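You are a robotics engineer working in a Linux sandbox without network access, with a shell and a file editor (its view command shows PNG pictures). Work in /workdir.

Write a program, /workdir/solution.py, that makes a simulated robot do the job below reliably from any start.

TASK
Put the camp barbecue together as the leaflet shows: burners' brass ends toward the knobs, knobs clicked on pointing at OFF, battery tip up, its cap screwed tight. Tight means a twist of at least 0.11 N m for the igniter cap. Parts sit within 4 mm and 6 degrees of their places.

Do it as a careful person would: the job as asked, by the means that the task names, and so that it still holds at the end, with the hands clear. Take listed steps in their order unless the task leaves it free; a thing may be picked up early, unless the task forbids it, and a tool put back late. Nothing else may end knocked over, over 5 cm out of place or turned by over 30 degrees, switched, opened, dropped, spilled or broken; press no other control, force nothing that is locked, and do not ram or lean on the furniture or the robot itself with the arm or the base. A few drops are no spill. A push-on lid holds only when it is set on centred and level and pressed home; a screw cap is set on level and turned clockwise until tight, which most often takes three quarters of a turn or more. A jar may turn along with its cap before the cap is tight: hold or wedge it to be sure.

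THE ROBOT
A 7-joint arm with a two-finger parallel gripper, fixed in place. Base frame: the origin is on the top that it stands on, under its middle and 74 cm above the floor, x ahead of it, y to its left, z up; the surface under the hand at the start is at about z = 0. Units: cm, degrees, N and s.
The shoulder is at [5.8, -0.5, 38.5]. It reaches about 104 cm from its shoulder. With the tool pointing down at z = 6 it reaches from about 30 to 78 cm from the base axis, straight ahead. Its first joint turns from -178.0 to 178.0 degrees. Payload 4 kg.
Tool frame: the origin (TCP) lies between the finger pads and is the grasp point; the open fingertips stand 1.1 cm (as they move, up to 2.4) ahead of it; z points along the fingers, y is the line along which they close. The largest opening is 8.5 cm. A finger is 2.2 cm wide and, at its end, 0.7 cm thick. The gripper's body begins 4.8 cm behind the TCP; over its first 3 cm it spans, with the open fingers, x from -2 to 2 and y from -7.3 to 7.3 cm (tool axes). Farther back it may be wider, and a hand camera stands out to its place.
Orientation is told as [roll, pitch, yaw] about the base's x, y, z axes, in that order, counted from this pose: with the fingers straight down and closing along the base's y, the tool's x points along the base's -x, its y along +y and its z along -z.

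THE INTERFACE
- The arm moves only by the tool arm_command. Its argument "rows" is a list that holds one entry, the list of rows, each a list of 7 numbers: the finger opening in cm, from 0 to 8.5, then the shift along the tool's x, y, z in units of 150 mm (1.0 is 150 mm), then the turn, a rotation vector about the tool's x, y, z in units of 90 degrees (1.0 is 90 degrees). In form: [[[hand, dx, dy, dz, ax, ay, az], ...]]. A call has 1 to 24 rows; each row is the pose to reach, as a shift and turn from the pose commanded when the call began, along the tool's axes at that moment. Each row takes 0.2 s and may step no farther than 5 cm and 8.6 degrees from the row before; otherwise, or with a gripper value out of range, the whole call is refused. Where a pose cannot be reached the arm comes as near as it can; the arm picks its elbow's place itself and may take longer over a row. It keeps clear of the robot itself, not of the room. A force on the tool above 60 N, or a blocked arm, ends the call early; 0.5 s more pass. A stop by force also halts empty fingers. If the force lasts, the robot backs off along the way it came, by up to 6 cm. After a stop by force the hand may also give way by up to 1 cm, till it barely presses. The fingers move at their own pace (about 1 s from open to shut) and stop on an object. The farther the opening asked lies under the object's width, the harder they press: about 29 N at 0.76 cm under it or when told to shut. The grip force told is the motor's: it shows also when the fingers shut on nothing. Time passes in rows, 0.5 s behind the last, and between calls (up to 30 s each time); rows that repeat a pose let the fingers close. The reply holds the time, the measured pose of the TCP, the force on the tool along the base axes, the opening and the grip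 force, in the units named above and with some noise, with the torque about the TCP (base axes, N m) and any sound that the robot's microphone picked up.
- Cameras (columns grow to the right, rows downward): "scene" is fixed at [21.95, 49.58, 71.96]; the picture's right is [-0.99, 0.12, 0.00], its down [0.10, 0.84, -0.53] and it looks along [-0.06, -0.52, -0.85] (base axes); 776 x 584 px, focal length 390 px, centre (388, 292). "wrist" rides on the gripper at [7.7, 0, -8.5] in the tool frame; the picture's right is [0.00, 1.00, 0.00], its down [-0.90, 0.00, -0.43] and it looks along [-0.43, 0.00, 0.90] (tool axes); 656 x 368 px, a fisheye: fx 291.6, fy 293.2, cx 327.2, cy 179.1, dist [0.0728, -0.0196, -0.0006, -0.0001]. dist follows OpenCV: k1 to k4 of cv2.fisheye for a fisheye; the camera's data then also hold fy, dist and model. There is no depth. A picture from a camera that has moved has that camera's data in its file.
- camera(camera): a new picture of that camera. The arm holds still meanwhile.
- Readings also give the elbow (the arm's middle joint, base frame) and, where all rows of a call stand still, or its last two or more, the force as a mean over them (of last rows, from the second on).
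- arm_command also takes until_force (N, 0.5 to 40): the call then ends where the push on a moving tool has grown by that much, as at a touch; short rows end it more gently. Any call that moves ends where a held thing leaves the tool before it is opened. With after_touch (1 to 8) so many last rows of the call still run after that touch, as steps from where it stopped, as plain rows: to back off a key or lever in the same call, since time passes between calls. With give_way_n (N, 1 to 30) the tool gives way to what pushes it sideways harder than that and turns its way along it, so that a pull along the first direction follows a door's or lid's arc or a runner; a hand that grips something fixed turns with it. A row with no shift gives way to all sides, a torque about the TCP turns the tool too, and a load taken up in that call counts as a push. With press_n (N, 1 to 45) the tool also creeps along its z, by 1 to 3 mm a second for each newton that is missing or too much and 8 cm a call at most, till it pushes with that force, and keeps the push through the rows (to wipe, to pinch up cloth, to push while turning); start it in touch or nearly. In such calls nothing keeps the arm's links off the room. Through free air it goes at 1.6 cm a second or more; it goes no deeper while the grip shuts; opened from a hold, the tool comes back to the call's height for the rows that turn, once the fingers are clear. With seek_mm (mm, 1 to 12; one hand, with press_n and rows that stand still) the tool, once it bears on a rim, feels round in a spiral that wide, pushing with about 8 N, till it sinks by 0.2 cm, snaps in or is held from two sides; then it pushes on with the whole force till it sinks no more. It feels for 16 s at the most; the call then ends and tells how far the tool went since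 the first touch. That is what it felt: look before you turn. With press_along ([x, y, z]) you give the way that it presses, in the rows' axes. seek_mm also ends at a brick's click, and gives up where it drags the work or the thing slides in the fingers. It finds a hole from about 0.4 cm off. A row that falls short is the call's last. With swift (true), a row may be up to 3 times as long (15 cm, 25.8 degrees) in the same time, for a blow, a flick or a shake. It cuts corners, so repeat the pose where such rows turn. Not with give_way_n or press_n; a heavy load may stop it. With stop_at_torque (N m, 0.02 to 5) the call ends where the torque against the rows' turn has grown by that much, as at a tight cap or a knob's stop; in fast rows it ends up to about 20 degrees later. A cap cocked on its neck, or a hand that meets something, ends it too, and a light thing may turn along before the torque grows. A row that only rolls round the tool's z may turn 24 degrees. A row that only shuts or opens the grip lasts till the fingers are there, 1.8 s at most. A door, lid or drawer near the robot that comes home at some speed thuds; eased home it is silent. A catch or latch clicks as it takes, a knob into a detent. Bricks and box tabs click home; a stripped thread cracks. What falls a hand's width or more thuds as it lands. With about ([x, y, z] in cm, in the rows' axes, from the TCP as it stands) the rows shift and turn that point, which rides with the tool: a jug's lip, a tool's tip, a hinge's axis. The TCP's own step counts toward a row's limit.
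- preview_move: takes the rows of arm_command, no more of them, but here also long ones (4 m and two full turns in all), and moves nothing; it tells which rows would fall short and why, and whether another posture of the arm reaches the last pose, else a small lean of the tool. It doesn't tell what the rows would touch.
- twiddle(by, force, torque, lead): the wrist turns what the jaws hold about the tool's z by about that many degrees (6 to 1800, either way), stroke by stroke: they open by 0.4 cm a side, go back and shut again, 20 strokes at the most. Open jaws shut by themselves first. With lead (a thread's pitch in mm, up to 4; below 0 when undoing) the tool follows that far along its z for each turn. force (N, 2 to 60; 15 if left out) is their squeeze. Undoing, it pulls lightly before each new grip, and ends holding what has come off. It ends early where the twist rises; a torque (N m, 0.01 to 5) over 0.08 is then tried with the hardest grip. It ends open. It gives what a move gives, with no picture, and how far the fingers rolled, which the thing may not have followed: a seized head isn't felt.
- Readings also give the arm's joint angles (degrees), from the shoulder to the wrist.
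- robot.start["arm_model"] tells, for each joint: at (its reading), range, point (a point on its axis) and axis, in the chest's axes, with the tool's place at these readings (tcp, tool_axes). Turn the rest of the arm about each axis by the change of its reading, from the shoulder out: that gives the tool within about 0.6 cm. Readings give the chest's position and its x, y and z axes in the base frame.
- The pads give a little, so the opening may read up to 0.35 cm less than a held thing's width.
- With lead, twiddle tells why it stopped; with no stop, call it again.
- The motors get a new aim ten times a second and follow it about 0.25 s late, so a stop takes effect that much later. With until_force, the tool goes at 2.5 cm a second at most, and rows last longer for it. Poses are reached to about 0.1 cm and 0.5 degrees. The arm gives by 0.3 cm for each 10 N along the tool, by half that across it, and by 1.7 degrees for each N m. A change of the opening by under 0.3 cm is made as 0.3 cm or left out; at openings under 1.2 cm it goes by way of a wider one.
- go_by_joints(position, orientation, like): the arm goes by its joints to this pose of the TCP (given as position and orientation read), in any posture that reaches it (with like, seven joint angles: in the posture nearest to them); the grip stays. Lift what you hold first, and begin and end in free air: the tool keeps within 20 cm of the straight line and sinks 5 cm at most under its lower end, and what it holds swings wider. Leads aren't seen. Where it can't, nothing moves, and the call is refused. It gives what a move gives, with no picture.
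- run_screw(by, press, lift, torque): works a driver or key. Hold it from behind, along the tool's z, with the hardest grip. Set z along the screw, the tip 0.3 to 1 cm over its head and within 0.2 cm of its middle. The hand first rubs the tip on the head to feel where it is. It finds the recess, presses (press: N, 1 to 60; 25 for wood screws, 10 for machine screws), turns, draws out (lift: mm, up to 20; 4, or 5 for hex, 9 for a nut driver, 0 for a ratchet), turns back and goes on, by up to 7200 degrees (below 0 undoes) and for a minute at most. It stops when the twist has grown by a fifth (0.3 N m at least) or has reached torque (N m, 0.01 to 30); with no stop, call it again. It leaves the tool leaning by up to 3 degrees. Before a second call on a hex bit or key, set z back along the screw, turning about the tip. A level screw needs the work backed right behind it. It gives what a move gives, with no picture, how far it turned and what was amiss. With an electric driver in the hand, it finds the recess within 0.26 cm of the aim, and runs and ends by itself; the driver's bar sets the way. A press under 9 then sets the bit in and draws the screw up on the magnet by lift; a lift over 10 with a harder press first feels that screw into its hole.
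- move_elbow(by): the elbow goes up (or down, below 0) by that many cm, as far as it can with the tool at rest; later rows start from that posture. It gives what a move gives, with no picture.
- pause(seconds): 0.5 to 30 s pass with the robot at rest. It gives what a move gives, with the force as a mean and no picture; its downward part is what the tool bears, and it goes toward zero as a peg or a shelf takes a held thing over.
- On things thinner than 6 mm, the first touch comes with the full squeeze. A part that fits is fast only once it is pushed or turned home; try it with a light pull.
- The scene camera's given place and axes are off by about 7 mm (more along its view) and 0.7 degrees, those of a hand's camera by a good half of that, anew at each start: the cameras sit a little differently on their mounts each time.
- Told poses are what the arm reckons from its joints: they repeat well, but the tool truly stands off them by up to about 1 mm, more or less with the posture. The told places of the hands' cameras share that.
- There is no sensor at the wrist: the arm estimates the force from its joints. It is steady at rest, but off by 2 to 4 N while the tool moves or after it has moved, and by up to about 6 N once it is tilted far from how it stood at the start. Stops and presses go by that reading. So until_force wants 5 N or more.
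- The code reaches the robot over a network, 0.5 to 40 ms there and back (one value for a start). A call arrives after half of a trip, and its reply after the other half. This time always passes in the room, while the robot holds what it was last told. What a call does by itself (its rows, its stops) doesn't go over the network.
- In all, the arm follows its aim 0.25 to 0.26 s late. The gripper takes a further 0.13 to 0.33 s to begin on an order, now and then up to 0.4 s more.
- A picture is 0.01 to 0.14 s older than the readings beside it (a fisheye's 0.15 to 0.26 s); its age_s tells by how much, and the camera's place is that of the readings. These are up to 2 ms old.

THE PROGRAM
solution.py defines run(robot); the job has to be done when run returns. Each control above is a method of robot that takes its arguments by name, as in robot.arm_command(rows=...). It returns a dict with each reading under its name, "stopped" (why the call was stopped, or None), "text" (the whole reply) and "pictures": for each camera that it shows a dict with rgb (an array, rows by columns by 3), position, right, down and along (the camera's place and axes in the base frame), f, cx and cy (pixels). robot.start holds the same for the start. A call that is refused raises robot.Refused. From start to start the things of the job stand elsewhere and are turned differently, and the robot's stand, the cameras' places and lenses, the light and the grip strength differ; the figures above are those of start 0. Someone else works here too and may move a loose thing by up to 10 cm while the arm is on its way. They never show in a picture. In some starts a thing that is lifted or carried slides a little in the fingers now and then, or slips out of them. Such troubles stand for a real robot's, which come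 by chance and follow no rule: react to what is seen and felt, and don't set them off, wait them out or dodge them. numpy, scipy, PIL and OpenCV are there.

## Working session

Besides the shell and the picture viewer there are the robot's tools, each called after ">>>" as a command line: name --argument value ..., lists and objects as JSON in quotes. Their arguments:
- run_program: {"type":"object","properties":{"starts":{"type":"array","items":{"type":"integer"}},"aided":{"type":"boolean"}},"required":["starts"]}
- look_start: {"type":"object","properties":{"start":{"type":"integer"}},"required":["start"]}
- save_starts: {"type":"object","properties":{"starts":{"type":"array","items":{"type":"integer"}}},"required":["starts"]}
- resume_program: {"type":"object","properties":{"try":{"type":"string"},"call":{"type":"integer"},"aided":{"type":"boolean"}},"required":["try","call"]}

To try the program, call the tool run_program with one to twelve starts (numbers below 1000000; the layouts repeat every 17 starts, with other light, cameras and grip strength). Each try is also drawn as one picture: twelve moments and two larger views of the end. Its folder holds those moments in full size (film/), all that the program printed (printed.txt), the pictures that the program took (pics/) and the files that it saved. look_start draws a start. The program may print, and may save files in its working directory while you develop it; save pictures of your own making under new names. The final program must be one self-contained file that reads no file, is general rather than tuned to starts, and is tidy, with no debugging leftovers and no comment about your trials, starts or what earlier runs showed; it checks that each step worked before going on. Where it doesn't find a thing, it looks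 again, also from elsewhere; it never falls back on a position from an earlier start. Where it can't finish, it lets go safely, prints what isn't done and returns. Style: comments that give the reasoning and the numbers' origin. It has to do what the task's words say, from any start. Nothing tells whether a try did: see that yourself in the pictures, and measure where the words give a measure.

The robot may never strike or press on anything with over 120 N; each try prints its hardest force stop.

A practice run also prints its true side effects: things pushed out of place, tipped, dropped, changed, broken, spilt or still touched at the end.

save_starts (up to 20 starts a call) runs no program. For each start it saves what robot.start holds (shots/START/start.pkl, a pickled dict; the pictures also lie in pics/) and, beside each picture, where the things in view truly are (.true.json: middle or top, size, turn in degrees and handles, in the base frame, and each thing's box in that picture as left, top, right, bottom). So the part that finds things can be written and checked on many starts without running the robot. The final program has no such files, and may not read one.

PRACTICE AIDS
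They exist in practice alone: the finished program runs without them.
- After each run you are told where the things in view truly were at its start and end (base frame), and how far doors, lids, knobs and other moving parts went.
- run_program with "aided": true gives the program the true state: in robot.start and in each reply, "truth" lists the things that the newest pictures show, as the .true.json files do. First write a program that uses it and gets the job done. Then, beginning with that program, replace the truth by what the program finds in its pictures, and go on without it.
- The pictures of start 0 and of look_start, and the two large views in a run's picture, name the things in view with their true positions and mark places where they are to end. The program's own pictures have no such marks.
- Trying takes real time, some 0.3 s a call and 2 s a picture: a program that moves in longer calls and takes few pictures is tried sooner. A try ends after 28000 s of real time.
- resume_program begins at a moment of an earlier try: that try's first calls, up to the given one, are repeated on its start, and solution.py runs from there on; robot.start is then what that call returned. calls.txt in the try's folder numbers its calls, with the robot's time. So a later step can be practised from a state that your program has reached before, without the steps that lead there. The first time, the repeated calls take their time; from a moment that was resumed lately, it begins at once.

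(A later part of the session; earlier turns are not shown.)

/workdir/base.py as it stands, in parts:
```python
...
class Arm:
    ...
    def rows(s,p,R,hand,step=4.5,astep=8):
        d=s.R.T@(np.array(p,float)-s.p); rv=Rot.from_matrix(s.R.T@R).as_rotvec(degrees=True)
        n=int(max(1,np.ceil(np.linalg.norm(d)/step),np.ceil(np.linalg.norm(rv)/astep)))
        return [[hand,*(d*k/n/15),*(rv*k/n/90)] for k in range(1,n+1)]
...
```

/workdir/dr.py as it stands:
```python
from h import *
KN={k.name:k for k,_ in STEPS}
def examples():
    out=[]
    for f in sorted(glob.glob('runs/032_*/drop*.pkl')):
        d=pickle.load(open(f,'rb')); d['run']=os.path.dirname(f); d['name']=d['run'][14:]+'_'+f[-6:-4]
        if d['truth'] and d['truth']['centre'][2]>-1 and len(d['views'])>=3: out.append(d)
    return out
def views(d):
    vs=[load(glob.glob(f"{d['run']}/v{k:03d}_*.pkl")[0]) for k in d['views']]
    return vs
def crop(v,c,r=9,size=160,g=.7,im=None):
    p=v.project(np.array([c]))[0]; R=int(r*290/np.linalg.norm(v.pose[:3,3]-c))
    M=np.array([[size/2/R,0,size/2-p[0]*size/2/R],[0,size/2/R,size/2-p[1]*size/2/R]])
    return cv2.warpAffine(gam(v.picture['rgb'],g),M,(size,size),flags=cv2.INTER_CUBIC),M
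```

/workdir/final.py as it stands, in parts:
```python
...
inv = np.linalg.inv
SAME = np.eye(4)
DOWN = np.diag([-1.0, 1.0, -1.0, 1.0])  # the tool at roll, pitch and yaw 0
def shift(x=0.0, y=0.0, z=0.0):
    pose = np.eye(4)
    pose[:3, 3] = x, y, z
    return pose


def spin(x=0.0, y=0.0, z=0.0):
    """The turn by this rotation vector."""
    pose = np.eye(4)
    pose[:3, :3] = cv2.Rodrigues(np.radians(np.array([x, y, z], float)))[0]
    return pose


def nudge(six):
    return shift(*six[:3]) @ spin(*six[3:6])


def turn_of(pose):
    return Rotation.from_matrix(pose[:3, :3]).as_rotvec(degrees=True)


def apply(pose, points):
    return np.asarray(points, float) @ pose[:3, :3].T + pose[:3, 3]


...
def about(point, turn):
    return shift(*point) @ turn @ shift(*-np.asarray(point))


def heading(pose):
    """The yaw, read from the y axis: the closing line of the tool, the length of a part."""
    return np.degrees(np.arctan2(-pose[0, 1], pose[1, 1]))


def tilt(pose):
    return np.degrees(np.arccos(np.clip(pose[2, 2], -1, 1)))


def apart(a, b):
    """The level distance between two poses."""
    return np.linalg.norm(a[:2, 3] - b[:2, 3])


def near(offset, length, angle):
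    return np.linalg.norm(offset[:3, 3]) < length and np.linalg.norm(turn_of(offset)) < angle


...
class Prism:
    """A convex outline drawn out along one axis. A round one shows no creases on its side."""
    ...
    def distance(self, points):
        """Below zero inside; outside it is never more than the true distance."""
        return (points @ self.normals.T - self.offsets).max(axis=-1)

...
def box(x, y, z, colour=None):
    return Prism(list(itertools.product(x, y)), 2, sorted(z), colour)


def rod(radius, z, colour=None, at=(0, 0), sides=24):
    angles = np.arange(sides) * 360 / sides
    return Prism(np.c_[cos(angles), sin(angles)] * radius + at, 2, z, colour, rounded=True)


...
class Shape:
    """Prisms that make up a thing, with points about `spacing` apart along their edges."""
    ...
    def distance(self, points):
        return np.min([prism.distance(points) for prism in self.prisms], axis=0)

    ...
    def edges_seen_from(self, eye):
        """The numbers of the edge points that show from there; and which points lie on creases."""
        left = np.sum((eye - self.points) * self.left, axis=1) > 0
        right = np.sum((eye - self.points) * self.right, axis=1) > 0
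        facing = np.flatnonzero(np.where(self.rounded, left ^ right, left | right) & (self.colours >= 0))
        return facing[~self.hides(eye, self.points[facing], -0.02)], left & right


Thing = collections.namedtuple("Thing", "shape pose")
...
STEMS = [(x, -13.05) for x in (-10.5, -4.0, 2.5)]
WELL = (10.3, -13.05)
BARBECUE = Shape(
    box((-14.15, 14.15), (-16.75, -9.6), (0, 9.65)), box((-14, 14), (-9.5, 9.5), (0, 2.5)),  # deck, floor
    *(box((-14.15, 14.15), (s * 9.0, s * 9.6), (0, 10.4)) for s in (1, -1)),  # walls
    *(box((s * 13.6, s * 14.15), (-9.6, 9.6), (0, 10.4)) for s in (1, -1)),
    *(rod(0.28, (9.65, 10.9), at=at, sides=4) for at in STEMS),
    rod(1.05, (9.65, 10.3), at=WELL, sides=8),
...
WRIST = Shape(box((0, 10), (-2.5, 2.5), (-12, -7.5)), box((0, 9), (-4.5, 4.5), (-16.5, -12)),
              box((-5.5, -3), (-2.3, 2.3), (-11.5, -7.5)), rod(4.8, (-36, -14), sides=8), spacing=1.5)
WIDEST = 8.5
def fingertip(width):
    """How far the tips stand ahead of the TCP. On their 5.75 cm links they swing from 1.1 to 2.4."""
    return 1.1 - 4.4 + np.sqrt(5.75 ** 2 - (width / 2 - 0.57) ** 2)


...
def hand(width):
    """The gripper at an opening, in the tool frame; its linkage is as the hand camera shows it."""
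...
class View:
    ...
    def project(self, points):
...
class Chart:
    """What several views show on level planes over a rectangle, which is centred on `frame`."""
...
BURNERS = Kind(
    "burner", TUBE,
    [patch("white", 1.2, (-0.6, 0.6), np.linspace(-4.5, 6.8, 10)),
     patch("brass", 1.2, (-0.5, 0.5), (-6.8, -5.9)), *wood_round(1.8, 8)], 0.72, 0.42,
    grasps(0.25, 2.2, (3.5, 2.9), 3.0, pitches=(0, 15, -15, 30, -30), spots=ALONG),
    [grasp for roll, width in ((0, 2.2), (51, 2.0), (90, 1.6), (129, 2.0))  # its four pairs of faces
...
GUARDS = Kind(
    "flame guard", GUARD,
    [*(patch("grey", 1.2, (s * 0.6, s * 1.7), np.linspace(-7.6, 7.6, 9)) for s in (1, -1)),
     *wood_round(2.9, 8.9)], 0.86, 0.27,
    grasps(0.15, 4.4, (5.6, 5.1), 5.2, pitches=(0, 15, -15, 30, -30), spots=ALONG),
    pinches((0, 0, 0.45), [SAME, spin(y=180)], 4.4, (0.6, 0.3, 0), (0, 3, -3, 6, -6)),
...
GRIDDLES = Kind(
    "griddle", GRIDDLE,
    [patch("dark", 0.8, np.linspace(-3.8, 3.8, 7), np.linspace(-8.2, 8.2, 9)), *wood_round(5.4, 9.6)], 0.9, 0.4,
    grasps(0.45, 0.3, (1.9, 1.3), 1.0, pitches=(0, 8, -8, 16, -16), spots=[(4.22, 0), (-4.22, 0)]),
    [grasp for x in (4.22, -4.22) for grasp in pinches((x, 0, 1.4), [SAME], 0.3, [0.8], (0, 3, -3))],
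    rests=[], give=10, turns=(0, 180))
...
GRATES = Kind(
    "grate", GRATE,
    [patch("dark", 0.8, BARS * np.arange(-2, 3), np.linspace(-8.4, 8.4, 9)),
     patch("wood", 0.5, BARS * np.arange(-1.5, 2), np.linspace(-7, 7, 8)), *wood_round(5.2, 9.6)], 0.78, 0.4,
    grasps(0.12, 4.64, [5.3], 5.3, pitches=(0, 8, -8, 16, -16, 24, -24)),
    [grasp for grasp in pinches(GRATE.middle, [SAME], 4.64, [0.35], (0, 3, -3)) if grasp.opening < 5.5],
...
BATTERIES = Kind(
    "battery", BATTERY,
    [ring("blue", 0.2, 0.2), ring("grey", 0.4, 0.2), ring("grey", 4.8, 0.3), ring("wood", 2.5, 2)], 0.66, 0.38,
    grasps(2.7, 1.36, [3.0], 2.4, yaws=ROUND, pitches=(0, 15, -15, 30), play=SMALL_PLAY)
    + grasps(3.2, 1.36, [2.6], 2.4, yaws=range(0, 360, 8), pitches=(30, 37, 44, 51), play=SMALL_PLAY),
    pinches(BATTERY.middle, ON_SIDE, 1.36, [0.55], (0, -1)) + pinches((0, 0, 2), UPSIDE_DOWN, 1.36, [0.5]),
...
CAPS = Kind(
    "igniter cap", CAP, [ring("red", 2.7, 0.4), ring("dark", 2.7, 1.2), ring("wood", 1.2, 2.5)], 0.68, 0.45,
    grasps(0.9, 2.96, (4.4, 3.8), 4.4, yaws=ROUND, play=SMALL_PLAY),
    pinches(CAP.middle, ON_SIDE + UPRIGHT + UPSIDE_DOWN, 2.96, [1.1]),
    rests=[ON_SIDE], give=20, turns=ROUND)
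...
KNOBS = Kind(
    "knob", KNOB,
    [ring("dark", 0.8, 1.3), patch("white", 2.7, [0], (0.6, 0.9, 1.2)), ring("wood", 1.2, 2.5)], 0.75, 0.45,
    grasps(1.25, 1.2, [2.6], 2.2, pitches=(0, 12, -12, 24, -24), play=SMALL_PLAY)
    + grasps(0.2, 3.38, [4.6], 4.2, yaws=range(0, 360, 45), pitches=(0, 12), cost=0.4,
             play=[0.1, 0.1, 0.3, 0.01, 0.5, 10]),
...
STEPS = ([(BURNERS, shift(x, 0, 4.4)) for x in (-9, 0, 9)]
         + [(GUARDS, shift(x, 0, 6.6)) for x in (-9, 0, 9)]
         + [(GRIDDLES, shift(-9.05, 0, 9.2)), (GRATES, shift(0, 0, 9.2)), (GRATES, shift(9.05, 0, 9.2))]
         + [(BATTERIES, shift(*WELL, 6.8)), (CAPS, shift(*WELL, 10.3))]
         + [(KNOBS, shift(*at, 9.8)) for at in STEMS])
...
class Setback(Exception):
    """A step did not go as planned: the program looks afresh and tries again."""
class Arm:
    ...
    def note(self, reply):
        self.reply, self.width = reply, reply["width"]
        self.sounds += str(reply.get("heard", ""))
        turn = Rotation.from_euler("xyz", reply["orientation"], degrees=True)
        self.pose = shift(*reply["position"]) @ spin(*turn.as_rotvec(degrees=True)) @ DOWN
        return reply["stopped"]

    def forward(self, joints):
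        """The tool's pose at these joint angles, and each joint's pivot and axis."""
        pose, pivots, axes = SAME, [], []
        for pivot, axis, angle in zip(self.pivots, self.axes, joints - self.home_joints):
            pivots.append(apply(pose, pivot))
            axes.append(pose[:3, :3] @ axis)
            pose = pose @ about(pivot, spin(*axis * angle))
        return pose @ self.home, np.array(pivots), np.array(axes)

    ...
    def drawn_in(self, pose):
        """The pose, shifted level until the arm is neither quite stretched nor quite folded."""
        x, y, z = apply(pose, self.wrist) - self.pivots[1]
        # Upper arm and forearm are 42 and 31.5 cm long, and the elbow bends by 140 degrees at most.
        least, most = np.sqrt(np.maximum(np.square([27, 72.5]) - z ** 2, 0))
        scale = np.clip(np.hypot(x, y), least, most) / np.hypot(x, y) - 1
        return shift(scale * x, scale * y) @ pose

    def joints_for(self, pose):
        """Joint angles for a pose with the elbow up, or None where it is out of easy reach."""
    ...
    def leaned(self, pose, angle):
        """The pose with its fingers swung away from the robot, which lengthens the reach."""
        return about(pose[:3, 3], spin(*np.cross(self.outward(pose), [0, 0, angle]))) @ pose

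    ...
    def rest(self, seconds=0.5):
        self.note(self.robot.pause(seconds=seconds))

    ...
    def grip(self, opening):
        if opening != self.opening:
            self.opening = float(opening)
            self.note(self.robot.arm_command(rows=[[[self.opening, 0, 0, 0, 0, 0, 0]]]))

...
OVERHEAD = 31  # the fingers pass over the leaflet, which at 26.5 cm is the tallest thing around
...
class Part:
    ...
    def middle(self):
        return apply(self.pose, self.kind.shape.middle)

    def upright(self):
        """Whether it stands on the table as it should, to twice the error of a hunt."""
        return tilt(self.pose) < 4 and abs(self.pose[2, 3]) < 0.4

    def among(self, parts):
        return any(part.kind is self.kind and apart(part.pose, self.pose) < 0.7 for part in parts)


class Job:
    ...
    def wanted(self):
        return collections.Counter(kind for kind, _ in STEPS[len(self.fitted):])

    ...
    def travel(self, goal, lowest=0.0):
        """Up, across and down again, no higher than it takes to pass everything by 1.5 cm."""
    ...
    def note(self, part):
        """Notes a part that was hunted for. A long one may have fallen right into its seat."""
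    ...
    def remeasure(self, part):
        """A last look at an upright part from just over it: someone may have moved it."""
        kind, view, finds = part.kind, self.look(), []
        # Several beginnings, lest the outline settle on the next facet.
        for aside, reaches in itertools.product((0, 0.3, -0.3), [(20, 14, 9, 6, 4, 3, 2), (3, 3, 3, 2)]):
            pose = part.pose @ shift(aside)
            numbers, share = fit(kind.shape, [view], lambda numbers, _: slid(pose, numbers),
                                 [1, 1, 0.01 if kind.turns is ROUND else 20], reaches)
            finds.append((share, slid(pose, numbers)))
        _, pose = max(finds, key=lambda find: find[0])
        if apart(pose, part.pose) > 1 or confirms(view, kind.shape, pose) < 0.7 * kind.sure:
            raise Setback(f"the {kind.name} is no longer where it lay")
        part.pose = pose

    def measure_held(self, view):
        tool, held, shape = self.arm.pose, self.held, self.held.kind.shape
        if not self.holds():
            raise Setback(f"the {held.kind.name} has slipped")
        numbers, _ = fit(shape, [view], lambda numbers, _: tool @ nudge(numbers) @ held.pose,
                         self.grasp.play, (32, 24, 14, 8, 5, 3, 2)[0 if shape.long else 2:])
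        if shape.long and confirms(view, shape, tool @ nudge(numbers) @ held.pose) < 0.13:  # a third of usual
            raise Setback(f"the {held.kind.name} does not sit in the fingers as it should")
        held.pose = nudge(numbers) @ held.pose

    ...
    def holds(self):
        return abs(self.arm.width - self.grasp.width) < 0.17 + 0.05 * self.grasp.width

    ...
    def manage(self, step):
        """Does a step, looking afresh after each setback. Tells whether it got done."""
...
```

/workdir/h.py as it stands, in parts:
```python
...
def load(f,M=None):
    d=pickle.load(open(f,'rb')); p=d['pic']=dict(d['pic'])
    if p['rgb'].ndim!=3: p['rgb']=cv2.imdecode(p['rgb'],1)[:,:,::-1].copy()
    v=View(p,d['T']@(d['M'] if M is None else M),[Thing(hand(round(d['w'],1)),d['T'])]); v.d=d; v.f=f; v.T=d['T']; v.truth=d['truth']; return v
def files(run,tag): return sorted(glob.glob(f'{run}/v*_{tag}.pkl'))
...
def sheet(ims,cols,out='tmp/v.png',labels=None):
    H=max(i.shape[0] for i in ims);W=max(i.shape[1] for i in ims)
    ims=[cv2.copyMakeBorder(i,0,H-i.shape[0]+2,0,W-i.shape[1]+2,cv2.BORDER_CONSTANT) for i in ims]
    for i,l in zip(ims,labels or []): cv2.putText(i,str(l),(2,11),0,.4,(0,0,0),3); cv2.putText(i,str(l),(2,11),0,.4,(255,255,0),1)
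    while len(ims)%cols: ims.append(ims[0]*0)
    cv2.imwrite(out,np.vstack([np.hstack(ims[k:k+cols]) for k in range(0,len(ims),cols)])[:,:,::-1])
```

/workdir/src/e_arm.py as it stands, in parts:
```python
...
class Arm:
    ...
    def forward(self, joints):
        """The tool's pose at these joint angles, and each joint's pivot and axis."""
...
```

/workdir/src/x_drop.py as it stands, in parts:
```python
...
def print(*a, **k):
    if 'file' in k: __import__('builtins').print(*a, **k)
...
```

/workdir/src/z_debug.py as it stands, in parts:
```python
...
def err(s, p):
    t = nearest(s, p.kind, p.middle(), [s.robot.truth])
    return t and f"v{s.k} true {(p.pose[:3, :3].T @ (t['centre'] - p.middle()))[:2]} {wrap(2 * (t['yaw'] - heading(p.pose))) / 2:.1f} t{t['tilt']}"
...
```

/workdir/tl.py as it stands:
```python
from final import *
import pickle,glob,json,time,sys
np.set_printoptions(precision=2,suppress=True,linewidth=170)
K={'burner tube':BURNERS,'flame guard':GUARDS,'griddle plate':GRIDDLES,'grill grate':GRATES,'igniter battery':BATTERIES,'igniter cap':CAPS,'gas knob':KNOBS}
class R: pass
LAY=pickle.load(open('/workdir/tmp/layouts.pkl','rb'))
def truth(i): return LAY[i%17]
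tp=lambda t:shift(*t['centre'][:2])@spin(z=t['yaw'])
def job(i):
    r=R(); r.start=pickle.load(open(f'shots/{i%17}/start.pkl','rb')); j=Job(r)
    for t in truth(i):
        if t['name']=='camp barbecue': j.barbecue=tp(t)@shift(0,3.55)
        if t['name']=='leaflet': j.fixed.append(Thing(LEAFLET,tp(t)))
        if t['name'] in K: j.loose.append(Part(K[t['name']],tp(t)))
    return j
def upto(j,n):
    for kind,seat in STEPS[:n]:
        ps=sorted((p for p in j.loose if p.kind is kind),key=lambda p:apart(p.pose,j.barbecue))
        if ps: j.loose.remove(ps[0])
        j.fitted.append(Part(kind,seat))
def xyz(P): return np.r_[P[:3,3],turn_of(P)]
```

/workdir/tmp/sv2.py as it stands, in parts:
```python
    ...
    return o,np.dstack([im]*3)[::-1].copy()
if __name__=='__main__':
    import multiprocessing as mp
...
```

View /workdir/runs/034_start131/film.png

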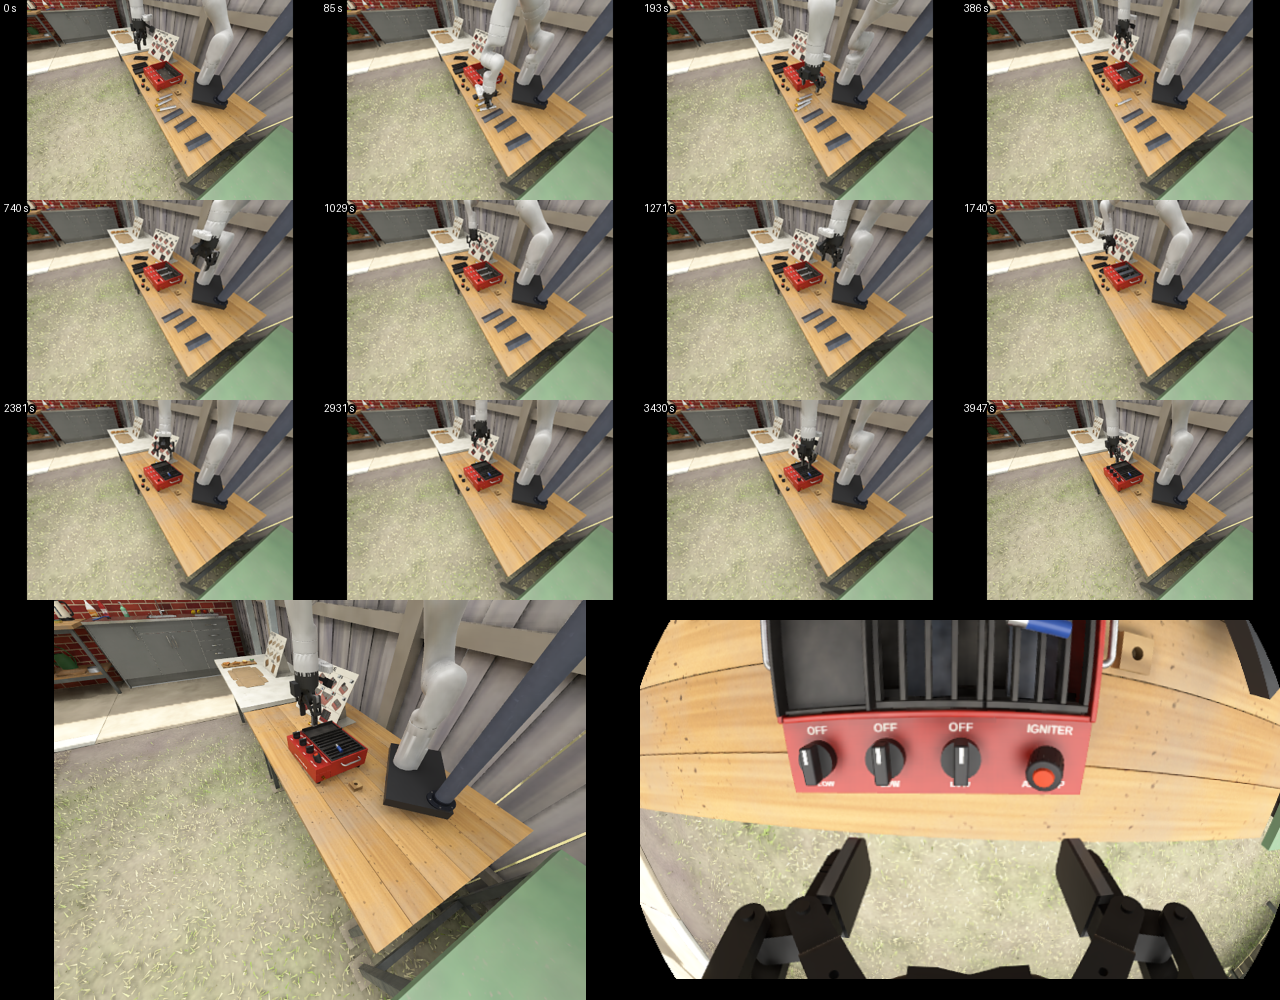

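```bash
cd /workdir; export OMP_NUM_THREADS=1; cat > tmp/a.py <<'E'
import sys; sys.path.insert(0,'.')
from dr import *
j=job(131%17); T,p,a=j.arm.forward(np.array([-95,47,-31,74,-16,96,-50.]))
F=spin(z=135); print(T[:3,3]); print(apply(inv(F),p).round(1), apply(inv(F),T[:3,3]), apply(inv(F),apply(T,[9,0,-14])))
# how far back elbow and wrist went in all recorded moves
import re
for f in sorted(glob.glob('runs/03[134]*/err.txt')):
    J=np.array([[int(x) for x in m.split()] for m in re.findall(r'\[([-\d ]+)\] [\d.]+ T?$',open(f).read(),re.M) if len(m.split())==7],float)
    if not len(J): continue
    P=np.array([apply(inv(F),j.arm.forward(q)[1][[3,5]]) for q in J[::2]]); print(f[5:-8],P[:,:,1].max(0).round(),P[:,:,0].max(0).round(),P[:,:,0].min(0).round(),end=' | ')
vs=[load(f) for f in files('runs/033_start127','measure_barbecue')[:4]]
ims=[crop(v,apply(v.d['B'],(0,0,5)),15,640,.6)[0] for v in vs]
sheet(ims,2)
E
python tmp/a.py
```

```text
[ 28.43 -34.95  34.68]
[[ -4.3  -4.2  25.7]
 [ -3.9  -3.9  38.5]
 [-13.2   8.3  52.8]
 [-23.4  19.6  67.4]
 [-41.8  24.6  59. ]
 [-51.   27.4  54.6]
 [-47.7  15.1  43.9]] [-44.82   4.61  34.68] [-49.27  20.5   36.84]
031_start119 [  2. -15.] [23. 22.] [-44. -72.] | 031_start120 [ -5. -23.] [24. 24.] [-41. -68.] | 031_start121 [-5. -6.] [25. 22.] [-45. -72.] | 031_start122 [ -5. -21.] [23. 27.] [-44. -72.] | 031_start123 [ -6. -22.] [11. 32.] [-44. -69.] | 031_start124 [ 11. -10.] [21. 29.] [-44. -72.] | 031_start125 [ -6. -16.] [13. 27.] [-41. -67.] | 031_start126 [ -2. -17.] [16. 23.] [-44. -69.] | 033_start127 [ -9. -22.] [15. 33.] [-42. -68.] | 033_start128 [ -4. -22.] [23. 30.] [-42. -68.] | 033_start129 [  6. -12.] [14. 23.] [-44. -70.] | 033_start130 [ -4. -16.] [12. 27.] [-41. -68.] | 034_start131 [20. 28.] [23. 39.] [-44. -71.]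 | 034_start132 [6. 5.] [18. 27.] [-40. -68.] | 034_start133 [13.  5.] [20. 35.] [-44. -70.] | 034_start134 [ -4. -18.] [14. 27.] [-37. -64.] | 
```

View /workdir/tmp/v.png

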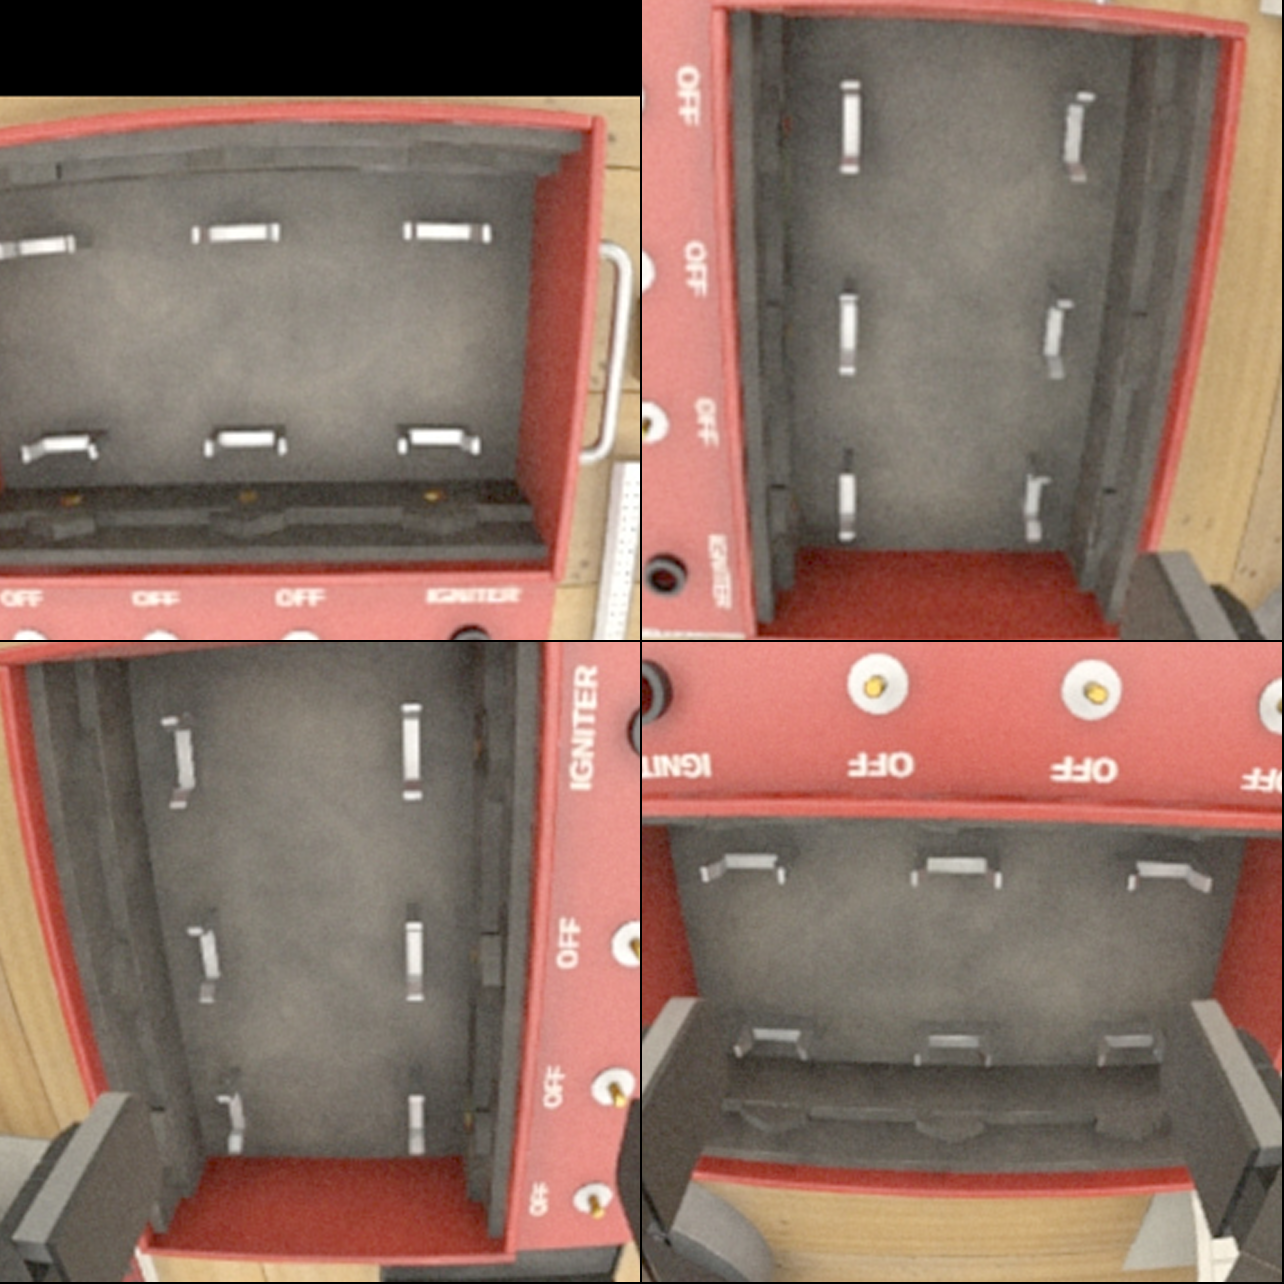

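```bash
cd /workdir; export OMP_NUM_THREADS=1; cat > tmp/a.py <<'E'
import sys; sys.path.insert(0,'.')
from dr import *
def interior(cy=4.7,px=1.38,pz=5.5,l1=7.5,l2=8.3,fl=2.5):
    P=[]
    for x in (-9,0,9):
        for s in (1,-1):
            P+=[box((x-1.2,x+1.2),(s*cy-.25,s*cy+.25),(fl,4.4),'white')]+[box((x+t*(px-.13),x+t*(px+.13)),(s*cy-.25,s*cy+.25),(4.4,pz),'white') for t in (1,-1)]
    for s in (1,-1): P+=[box((-13.6,13.6),(s*l1,s*9),(fl,6.6),'dark'),box((-13.6,13.6),(s*l2,s*9),(6.6,9.2),'dark')]
    return P
vs=[load(f) for f in files('runs/033_start127','measure_barbecue')[:4]]; v5=load(files('runs/033_start127','survey')[0]); B,M=v5.d['B'],v5.d['M']
vs=[load(v.f,M) for v in vs]; ims=[]
S=Shape(*interior(),spacing=.35)
for v in vs[2:]:
    im,A=crop(v,apply(B,(0,0,5)),15,700,.55); seen,_=S.edges_seen_from(apply(inv(B),v.pose[:3,3]))
    for p in v.project(apply(B,S.points[seen]))@A[:,:2].T+A[:,2]: cv2.circle(im,tuple(np.int32(p+.5)),1,(0,255,0),-1)
    ims.append(im)
sheet(ims,2)
E
python tmp/a.py
```

```text
(no output)
```

View /workdir/tmp/v.png

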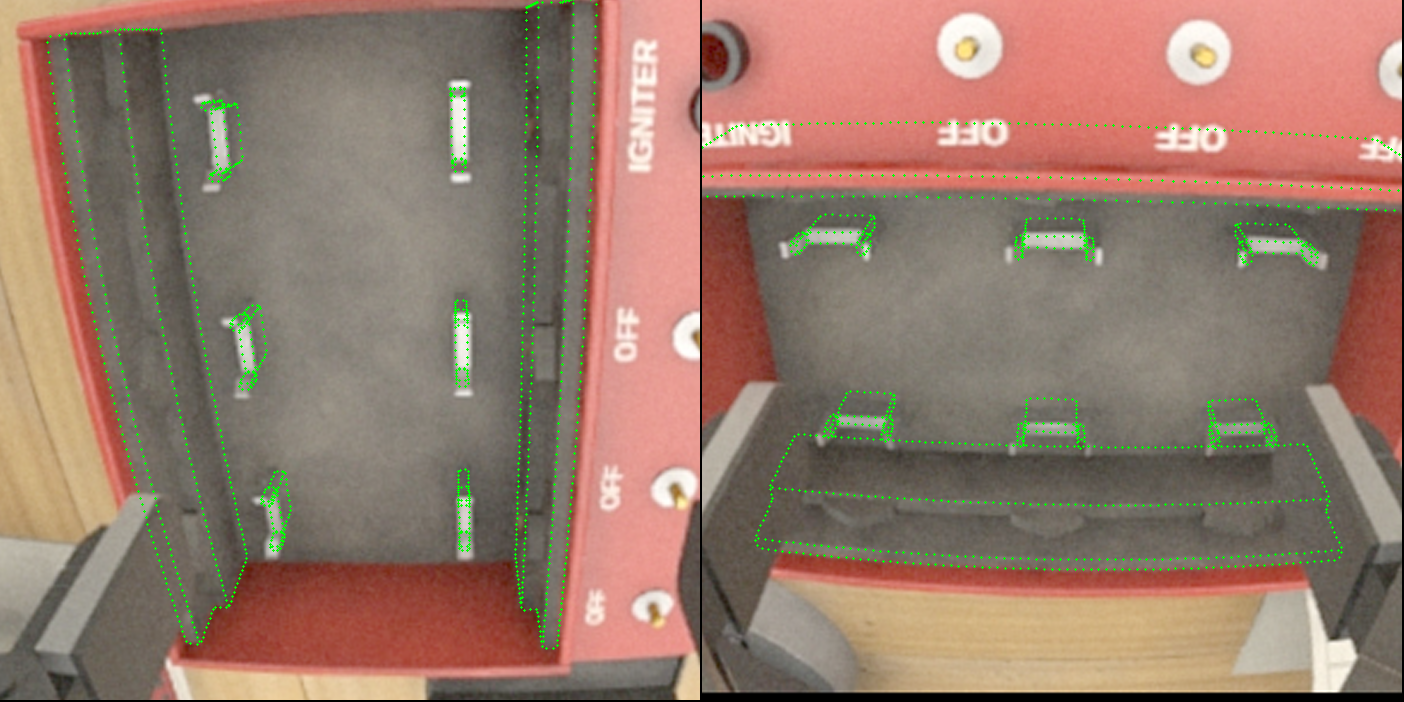

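```bash
cd /workdir; cat > sim.py <<'E'
"""My own rough stand-in for the cell: measured shapes, a floating hand, perception replaced by truth + noise."""
import sys; sys.path.insert(0,'/workdir')
from tl import *
import final, mujoco, builtins
def inner():
    P=[box((-14.15,14.15),(-16.75,-9.6),(0.8,9.65)),box((-14,14),(-9.5,9.5),(0.8,2.1))]
    P+=[box((-14.15,14.15),(s*9.0,s*9.6),(.8,10.4)) for s in (1,-1)]+[box((s*13.6,s*14.15),(-9.6,9.6),(.8,10.4)) for s in (1,-1)]
    P+=[rod(.28,(9.65,10.9),at=a,sides=8) for a in STEMS]+[rod(1.05,(9.65,10.3),at=WELL,sides=8),box((14,16.3),(-13.8,-12.3),(4,6.5))]
    for s in (1,-1):
        P+=[box((s*15.9,s*16.85),(-4.9,4.9),(8,9))]+[box((s*14,s*16),(t*4,t*4.9),(8,9)) for t in (1,-1)]
        P+=[box((-13.6,13.6),(s*7.5,s*9),(2,6.6)),box((-13.6,13.6),(s*8.3,s*9),(6.6,9.2))]
        for x in (-9,0,9):
            P+=[box((x-1.4,x+1.4),(s*4.7-.25,s*4.7+.25),(2,4.4))]+[Prism([(x+t*1.25,4.4),(x+t*1.25,5.3),(x+t*1.45,6),(x+t*1.65,6),(x+t*1.65,4.4)],1,(s*4.7-.25,s*4.7+.25)) for t in (1,-1)]
            P+=[Prism([(x-1.9,6.6),(x-1.9,7.2),(x,8.2),(x+1.9,7.2),(x+1.9,6.6)],1,sorted((s*7.5,s*8.3)))]
    return P
MASS={BURNERS:.04,GUARDS:.05,GRIDDLES:.25,GRATES:.15,BATTERIES:.023,CAPS:.008,KNOBS:.012}
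def quat(P): return np.roll(Rotation.from_matrix(P[:3,:3]).as_quat(),1)
S=lambda a:' '.join('%.6g'%x for x in np.ravel(a))
class Refused(Exception): pass
class Sim:
    Refused=Refused
    def __init__(s,lay,step,rng):
        s.rng=rng; s.j0=j=job(lay); upto(j,step); s.start=j.robot.start; s.B=j.barbecue; s.arm=j.arm
        parts=[Part(p.kind,s.B@p.pose) for p in j.fitted]+j.loose; s.kinds=[p.kind for p in parts]; A=[]
        def geoms(prisms,extra=''):
            o=''
            for p in prisms:
                A.append(f'<mesh name="m{len(A)}" vertex="{S(np.unique([e[0] for e in p.edges],axis=0)/100)}"/>'); o+=f'<geom type="mesh" mesh="m{len(A)-1}" {extra}/>'
            return o
        at=lambda P:f'pos="{S(P[:3,3]/100)}" quat="{S(quat(P))}"'
        W=f'<body {at(s.B)}>{geoms(inner())}<geom type="box" size="1.1 .4 .05" pos="0 .09 -.05"/></body><geom type="plane" size="5 5 1" pos="0 0 -.74"/>'
        W+=''.join(f'<body {at(t.pose)}>{geoms(t.shape.prisms)}</body>' for t in j.fixed)
        for i,p in enumerate(parts):
            pr=[rod(1.69,(0,1.13),sides=12),p.kind.shape.prisms[1]] if p.kind is KNOBS else p.kind.shape.prisms
            vol=sum(ConvexHull([e[0] for e in q.edges]).volume for q in pr)*1e-6
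            free=p.kind is STEPS[step][0] or (i<step and step<9 and p.kind is STEPS[max(step-3,0)][0])
            W+=f'<body name="p{i}" {at(shift(z=.005)@p.pose)}>{"<freejoint/>"*free}'+geoms(pr,f'density="{MASS[p.kind]/vol}"')+'</body>'
        H='contype="2" conaffinity="1" density="0" '; s.goal=s.pose=j.arm.pose
        W+=f'<body name="hand" gravcomp="1" {at(s.goal)}><freejoint name="h"/><inertial pos="0 0 0" mass="2" diaginertia=".01 .01 .01"/>'+geoms(hand(4).prisms[6:]+WRIST.prisms,H)
        for t in (1,-1):
            f=Prism([(t*a,b) for a,b in [(0,0),(.7,0),(1.15,-1.2),(1.15,-4),(0,-4)]],0,(-1.1,1.1)); k=Prism([(t*a,b) for a,b in [(.1,-3.9),(1.2,-3.9),(3.2,-4.7),(2.5,-7),(.1,-7)]],0,(-1.3,1.3))
            W+=f'<body name="f{t}" gravcomp="1"><inertial pos="0 0 0" mass=".2" diaginertia="1e-4 1e-4 1e-4"/><joint name="y{t}" type="slide" axis="0 {t} 0" damping="60" armature=".3"/><joint name="z{t}" type="slide" axis="0 0 1" damping="30" armature=".3"/>'+geoms([f],H+'friction="1 .004 .0001" condim="4" priority="1"')+geoms([k],H)+'</body>'
        W+='</body>'
        ws=np.linspace(0,8.5,20); pc=np.polyfit(ws/200,[fingertip(w)/100 for w in ws],4)[::-1]
        EQ='<joint joint1="y1" joint2="y-1" solref=".004 1" solimp=".99 .999 .001"/>'+''.join(f'<joint joint1="z{t}" joint2="y{t}" polycoef="{S(pc)}" solref=".004 1" solimp=".99 .999 .001"/>' for t in (1,-1))
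        s.m=m=mujoco.MjModel.from_xml_string(f'<mujoco><option timestep=".001" integrator="implicitfast" cone="elliptic" impratio="10"/><default><geom friction="{rng.uniform(.35,.7)} .002 .0001" solref=".004 1" solimp=".95 .99 .0005"/></default><asset>{"".join(A)}</asset><worldbody>{W}</worldbody><equality>{EQ}</equality><actuator><position joint="y1" kp="15000" forcerange="-60 60"/></actuator></mujoco>')
        s.d=d=mujoco.MjData(m); s.h=m.body('hand').id; s.hq=m.joint('h').qposadr[0]; s.hv=m.joint('h').dofadr[0]; s.fy=m.joint('y1').qposadr[0]
        s.finger=8.5; d.ctrl[0]=.0425; d.qpos[s.fy:s.fy+4]=[.0425,.011]*2; s.t=0; s.n=0; s.slip_at=np.inf; s.F=np.zeros(3); s.holding=None; s.peak=0; s.film=None
        s.pads=np.flatnonzero(m.geom_priority==1); s.run(s.goal,8.5,.2)
    def body(s,name):
        b=s.d.body(name); P=shift(*b.xpos*100); P[:3,:3]=b.xmat.reshape(3,3); return P
    def parts(s): return [Part(k,s.body(f'p{i}')) for i,k in enumerate(s.kinds)]
    def width(s): return max(s.d.qpos[s.fy]*200,0)
    def run(s,goal,opening,dur,stop=None):
        m,d=s.m,s.d; g0=s.goal; leg=inv(g0)@goal; leg=np.r_[leg[:3,3],turn_of(leg)]; n=max(int(dur/.004),1); e=np.zeros(3); q=np.zeros(4)
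        q0=quat(g0); w=np.radians(leg[3:]); p0=g0[:3,3]/100; dp=(goal[:3,3]-g0[:3,3])/100; v=dp/(n*.004); R=d.xmat[s.h].reshape(3,3)
        for i in range(1,n+1):
            s.finger+=np.clip(opening-s.finger,-.034,.034); d.ctrl[0]=s.finger/200
            q[:]=q0; mujoco.mju_quatIntegrate(q,w,i/n); mujoco.mju_subQuat(e,q,d.qpos[s.hq+3:s.hq+7])
            F=4500*(p0+dp*i/n-d.qpos[s.hq:s.hq+3]); d.qfrc_applied[s.hv:s.hv+3]=F+170*(v-d.qvel[s.hv:s.hv+3]); d.qfrc_applied[s.hv+3:s.hv+6]=34*e+.9*(w/(n*.004)-d.qvel[s.hv+3:s.hv+6])
            mujoco.mj_step(m,d,4); s.t+=.004; s.F+=.05*(-F-s.F)
            if s.t>s.slip_at: m.geom_friction[s.pads,:2]=1e-5; s.d.qfrc_applied[:s.hv]=0
            if i%10==0:
                s.peak=max(s.peak,np.linalg.norm(s.F)); why=None
                if s.holding and opening==0 and s.width()<s.holding-min(1,.6*s.holding): why='the held thing left the tool'; s.holding=None
                elif np.linalg.norm(s.F)>60: why='force'
                elif stop and stop(): why='touch'
                if why: s.goal=s.body('hand'); return why
        s.goal=goal
        if s.film is not None: s.film.append((s.parts(),s.body('hand'),s.width()))
    def reply(s,stopped=None):
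        s.n+=1; P=s.pose=s.body('hand'); J=s.arm.joints_for(s.arm.drawn_in(P)@shift(z=0)); s.J=J if J is not None else getattr(s,'J',np.array(s.start['joint angles']))
        return dict(stopped=stopped,position=P[:3,3].tolist(),orientation=Rotation.from_matrix((P@inv(DOWN))[:3,:3]).as_euler('xyz',degrees=True).tolist(),width=s.width(),t=s.t,**{'joint angles':s.J*[1,1,0,1,1,1,1]})
    def pause(s,seconds): return s.reply(s.run(s.goal,s.opening,min(seconds,1)) and None)
    opening=8.5
    def arm_command(s,rows,until_force=None,**k):
        g0=s.goal; F0=s.F.copy(); why=None
        for r in rows[0]:
            goal=g0@nudge(np.r_[np.multiply(r[1:4],15),np.multiply(r[4:],90)]); far=np.linalg.norm(goal[:3,3]-s.goal[:3,3])
            if r[0]!=s.opening:
                s.opening=r[0]; s.holding=None; s.run(goal,r[0],abs(s.finger-r[0])/8.5+.3); s.holding=s.width() if r[0]==0 and s.width()>.1 else None
                if s.t>s.slip_at and r[0]>0: s.slip_at=np.inf; s.m.geom_friction[s.pads,:2]=1,.004
                continue
            why=s.run(goal,r[0],max(.2,far/2.5) if until_force else .2,until_force and (lambda:np.linalg.norm(s.F-F0)>until_force))
            if why: break
        s.run(s.goal,s.opening,.5 if why else .15)
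        return s.reply(why)
    def in_seat(s,kind,seat,tol=.4,ang=6):
        return any(p.kind is kind and near(inv(s.B@seat@spin(z=t))@p.pose,tol,ang) for p in s.parts() for t in kind.turns)
class FakeChart(Chart):
    def __init__(c,job):
        Chart.__init__(c,[],job.barbecue@shift(3,-6),(85,42),.33); pts=apply(c.frame,c.grid)+[0,0,.5]; wood=apply(inv(job.barbecue),pts)[...,1]>-31
        for p in job.robot.parts(): wood&=p.kind.shape.distance(apply(inv(p.pose),pts))>.5
        for sh,P in job.fixed+[Thing(BARBECUE,job.barbecue)]:
            if sh.radius<60: wood&=sh.distance(apply(inv(P),pts))>3
        y=apply(inv(job.barbecue),pts); wood&=(y[...,1]<12)&(y[...,0]>-68)&(y[...,0]<72)&~((abs(y[...,0])<20)&(y[...,1]>-20))
        c.layers[0]={'wood':wood}
class SimJob(Job):
    def __init__(s,sim,step):
        Job.__init__(s,sim); s.fixed=sim.j0.fixed; s.barbecue=sim.B; s.fitted=list(sim.j0.fitted); s.loose=list(sim.j0.loose); s.astray=False; s.chart=FakeChart(s); s.notes=[]
    def noisy(s,p,l,a): 
        r=s.robot.rng; return p.pose@about(p.kind.shape.middle,nudge(np.r_[r.normal(0,l,3),r.normal(0,a*.6),r.normal(0,a*(3 if p.kind is BURNERS else 1.3)),r.normal(0,a*.6)]))
    def look(s): s.arm.rest(); return None
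    def look_down(s,pose,lowest=0): return []
    def measure_barbecue(s): s.arm.grip(WIDEST); s.travel(s.arm.leaned(s.barbecue@shift(0,-3,30)@spin(z=-90)@DOWN,0),OVERHEAD)
    def survey(s,offset): s.chart=FakeChart(s); s.leads=[]; s.loose=[]; s.seen=False
    def follow_leads(s):
        s.arm.rest(1); s.loose=[]; s.leads=[]; seats=[Part(p.kind,s.barbecue@p.pose) for p in s.fitted]
        for p in s.robot.parts():
            if p.middle()[2]<-1 or any(q.kind is p.kind and np.linalg.norm(q.middle()-p.middle())<1 for q in seats) or not s.wanted()[p.kind]: continue
            s.note(Part(p.kind,s.noisy(p,.1,1) if p.kind is STEPS[len(s.fitted)][0] else p.pose))
    def true(s,kind,c): return min((p for p in s.robot.parts() if p.kind is kind),key=lambda p:np.linalg.norm(p.middle()-c))
    def sym(s,P,part): return min((P@spin(z=t) for t in part.kind.turns),key=lambda Q:np.linalg.norm(turn_of(inv(Q)@part.pose)))
    def remeasure(s,part):
        s.arm.rest(); t=s.true(part.kind,part.middle())
        if apart(t.pose,part.pose)>1 or not t.upright(): raise Setback('no longer where it lay')
        part.pose=s.sym(shift(*t.pose[:2,3])@spin(z=heading(t.pose)),part)
    def measure_held(s,view):
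        if not s.holds(): raise Setback('slipped')
        h=Part(s.held.kind,s.arm.pose@s.held.pose); t=s.true(h.kind,h.middle()); P=s.sym(s.noisy(t,.03,.2),h)
        if not near(inv(P)@h.pose,2,12): raise Setback('does not sit in the fingers as it should')
        s.held.pose=inv(s.arm.pose)@P
    def track_barbecue(s,view): return s.barbecue
    def check_seat(s):
        s.arm.rest(); p=s.fitted[-1]
        if not s.robot.in_seat(p.kind,p.pose): s.fitted.pop(); s.follow_leads()
def desc(j,p):
    P=inv(j.barbecue)@p.pose; y=P[:3,1]; pitch=np.degrees(np.arcsin(y[2])); roll=np.degrees(np.arctan2(-P[2,0],P[2,2]))
    return f'{apply(P,p.kind.shape.middle).round(1)} yaw{heading(P):.0f} pitch{pitch:.0f} roll{roll:.0f}'
def case(seed,verbose=False,film=False,steps=(0,1,2,0,1,2,3,4,5,3,4,5,6,7,8)):
    rng=np.random.default_rng(seed); step=steps[seed%len(steps)]; sim=Sim(int(rng.integers(17)),step,rng); j=SimJob(sim,step); out=[]; kind,seat=STEPS[step]
    final.print=lambda *a:out.append('!'+str(a[0])[21:])
    for p,q in zip(sim.parts(),[None]*step+j.loose):
        if q and kind is GRATES and q.kind is GRATES and apart(q.pose,SAME)>80: return None
    plan,take=j.plan,j.take; state={}
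    def take2(part,grasp,*a,**k):
        out.append(f'[{desc(j,part)}] w{grasp.width:.1f} y{grasp.pose[1,3]:.0f} lean{180-tilt(part.pose@grasp.pose):.0f} rest{grasp.rest}')
        take(part,grasp,*a,**k)
        if 'first' not in state: state['first']=1; out.clear(); sim.slip_at=sim.t+rng.uniform(0,1)**.7*(9 if kind.shape.long else 6)
    j.take=take2; t0=time.time()
    if film: sim.film=[]
    final.TRIES=10; ok=j.manage(step)
    if not out: return None
    n=step+1
    while ok and n<9 and STEPS[n][0] is kind and any(not p.upright() for p in j.loose if p.kind is kind): ok=j.manage(n); n+=1
    while ok and n<9 and STEPS[n][0] is kind and sim.t<0: n+=1
    good=ok and all(sim.in_seat(*STEPS[i]) for i in range(n)); fell=any(p.middle()[2]<-1 for p in sim.parts())
    moved=[q.kind.name for p,q in zip(sim.parts()[step:],job(0) and []) ]
    return dict(seed=seed,step=step,ok=ok,good=good,fell=fell,out=out,peak=sim.peak,cpu=time.time()-t0,sim=sim if film else None,j=j if film else None)
if __name__=='__main__':
    R_=[]
    for seed in eval(sys.argv[1]):
        try: r=case(seed)
        except Exception as e:
            import traceback; traceback.print_exc(); print(seed,'CRASH'); continue
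        if r: print(seed,'step',r['step'],'GOOD' if r['good'] else 'FLOOR' if r['fell'] else 'WRONG' if r['ok'] else 'FAIL',f"peak{r['peak']:.0f} cpu{r['cpu']:.0f}",' '.join(o for o,_ in itertools.groupby(r['out'])),flush=True)
E
export OMP_NUM_THREADS=1 OPENBLAS_NUM_THREADS=1; time python sim.py 'range(8)' 2>&1 | cut -c1-420
```

```text
0 step 0 FAIL peak6 cpu20 !the held thing left the tool [[ 20.5 -17.    0.8] yaw3 pitch0 roll-0] w2.2 y-0 lean15 rest0 !there is no room for the fingers at the burner
1 step 1 GOOD peak7 cpu4 !the held thing left the tool [[ 13.8 -11.7  11. ] yaw3 pitch6 roll2] w2.2 y0 lean9 rest0
2 step 2 GOOD peak6 cpu5 !the held thing left the tool [[9.2 0.1 5.3] yaw0 pitch-0 roll-41] w2.2 y0 lean41 rest0
3 step 0 GOOD peak6 cpu5 !the held thing left the tool [[-9.2 -4.8  7.6] yaw-12 pitch-42 roll-10] w2.2 y-2 lean28 rest0
4 step 1 GOOD peak3 cpu3 !the held thing left the tool
5 step 2 GOOD peak7 cpu4 !the held thing left the tool [[ 9.3 -0.   5.3] yaw-0 pitch-1 roll-18] w2.2 y0 lean18 rest0
6 step 3 GOOD peak6 cpu6 !the held thing left the tool [[ 30.6 -25.2   1.1] yaw-12 pitch0 roll-0] w4.4 y0 lean0 rest0
7 step 4 GOOD peak5 cpu8 !slipped [[-0.1 -4.7  9.2] yaw-0 pitch-28 roll2] w4.4 y0 lean28 rest0
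real	1m1.390s
user	1m0.367s
sys	0m0.943s
```

```bash
cd /workdir; python - <<'E'
p='sim.py'; s=open(p).read()
s=s.replace("""    moved=[q.kind.name for p,q in zip(sim.parts()[step:],job(0) and []) ]
""","""    if not good: out.append('LEFT '+' '.join('{'+desc(j,p)+'}' for p in sim.parts() if p.kind is kind and not any(near(inv(sim.B@s@spin(z=t))@p.pose,.4,6) for k,s in STEPS if k is kind for t in kind.turns) and not p.among(sim.j0.loose)))
""").replace("j.loose=list(sim.j0.loose)","XX").replace("s.loose=list(sim.j0.loose)","s.loose=[Part(p.kind,p.pose) for p in sim.j0.loose]").replace("    while ok and n<9 and STEPS[n][0] is kind and sim.t<0: n+=1\n","")
open(p,'w').write(s)
E
cat > sb.sh <<'E'
# batch in the stand-in: sh sb.sh from to
export OMP_NUM_THREADS=1 OPENBLAS_NUM_THREADS=1
python sim.py "list($1)[0::2]" > tmp/s0.txt 2>&1 &
python sim.py "list($1)[1::2]" > tmp/s1.txt 2>&1; wait
cat tmp/s0.txt tmp/s1.txt | sed -e 's/!the held thing left the tool/!lost/g' -e 's/!there is no room for the fingers at the [a-z]*\( guard\)\?/!noroom/g' -e 's/  */ /g' -e 's/\[ /[/g' | sort -n > tmp/s.txt
awk '{print $4}' tmp/s.txt | sort | uniq -c | tr '\n' ' '
E
sh sb.sh 'range(110)'; echo; grep -v GOOD tmp/s.txt | cut -c1-330
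```

```text
Still running in the background as job /tmp/bash_jobs.1000/e55fc5774c11 (pid 9553).
```

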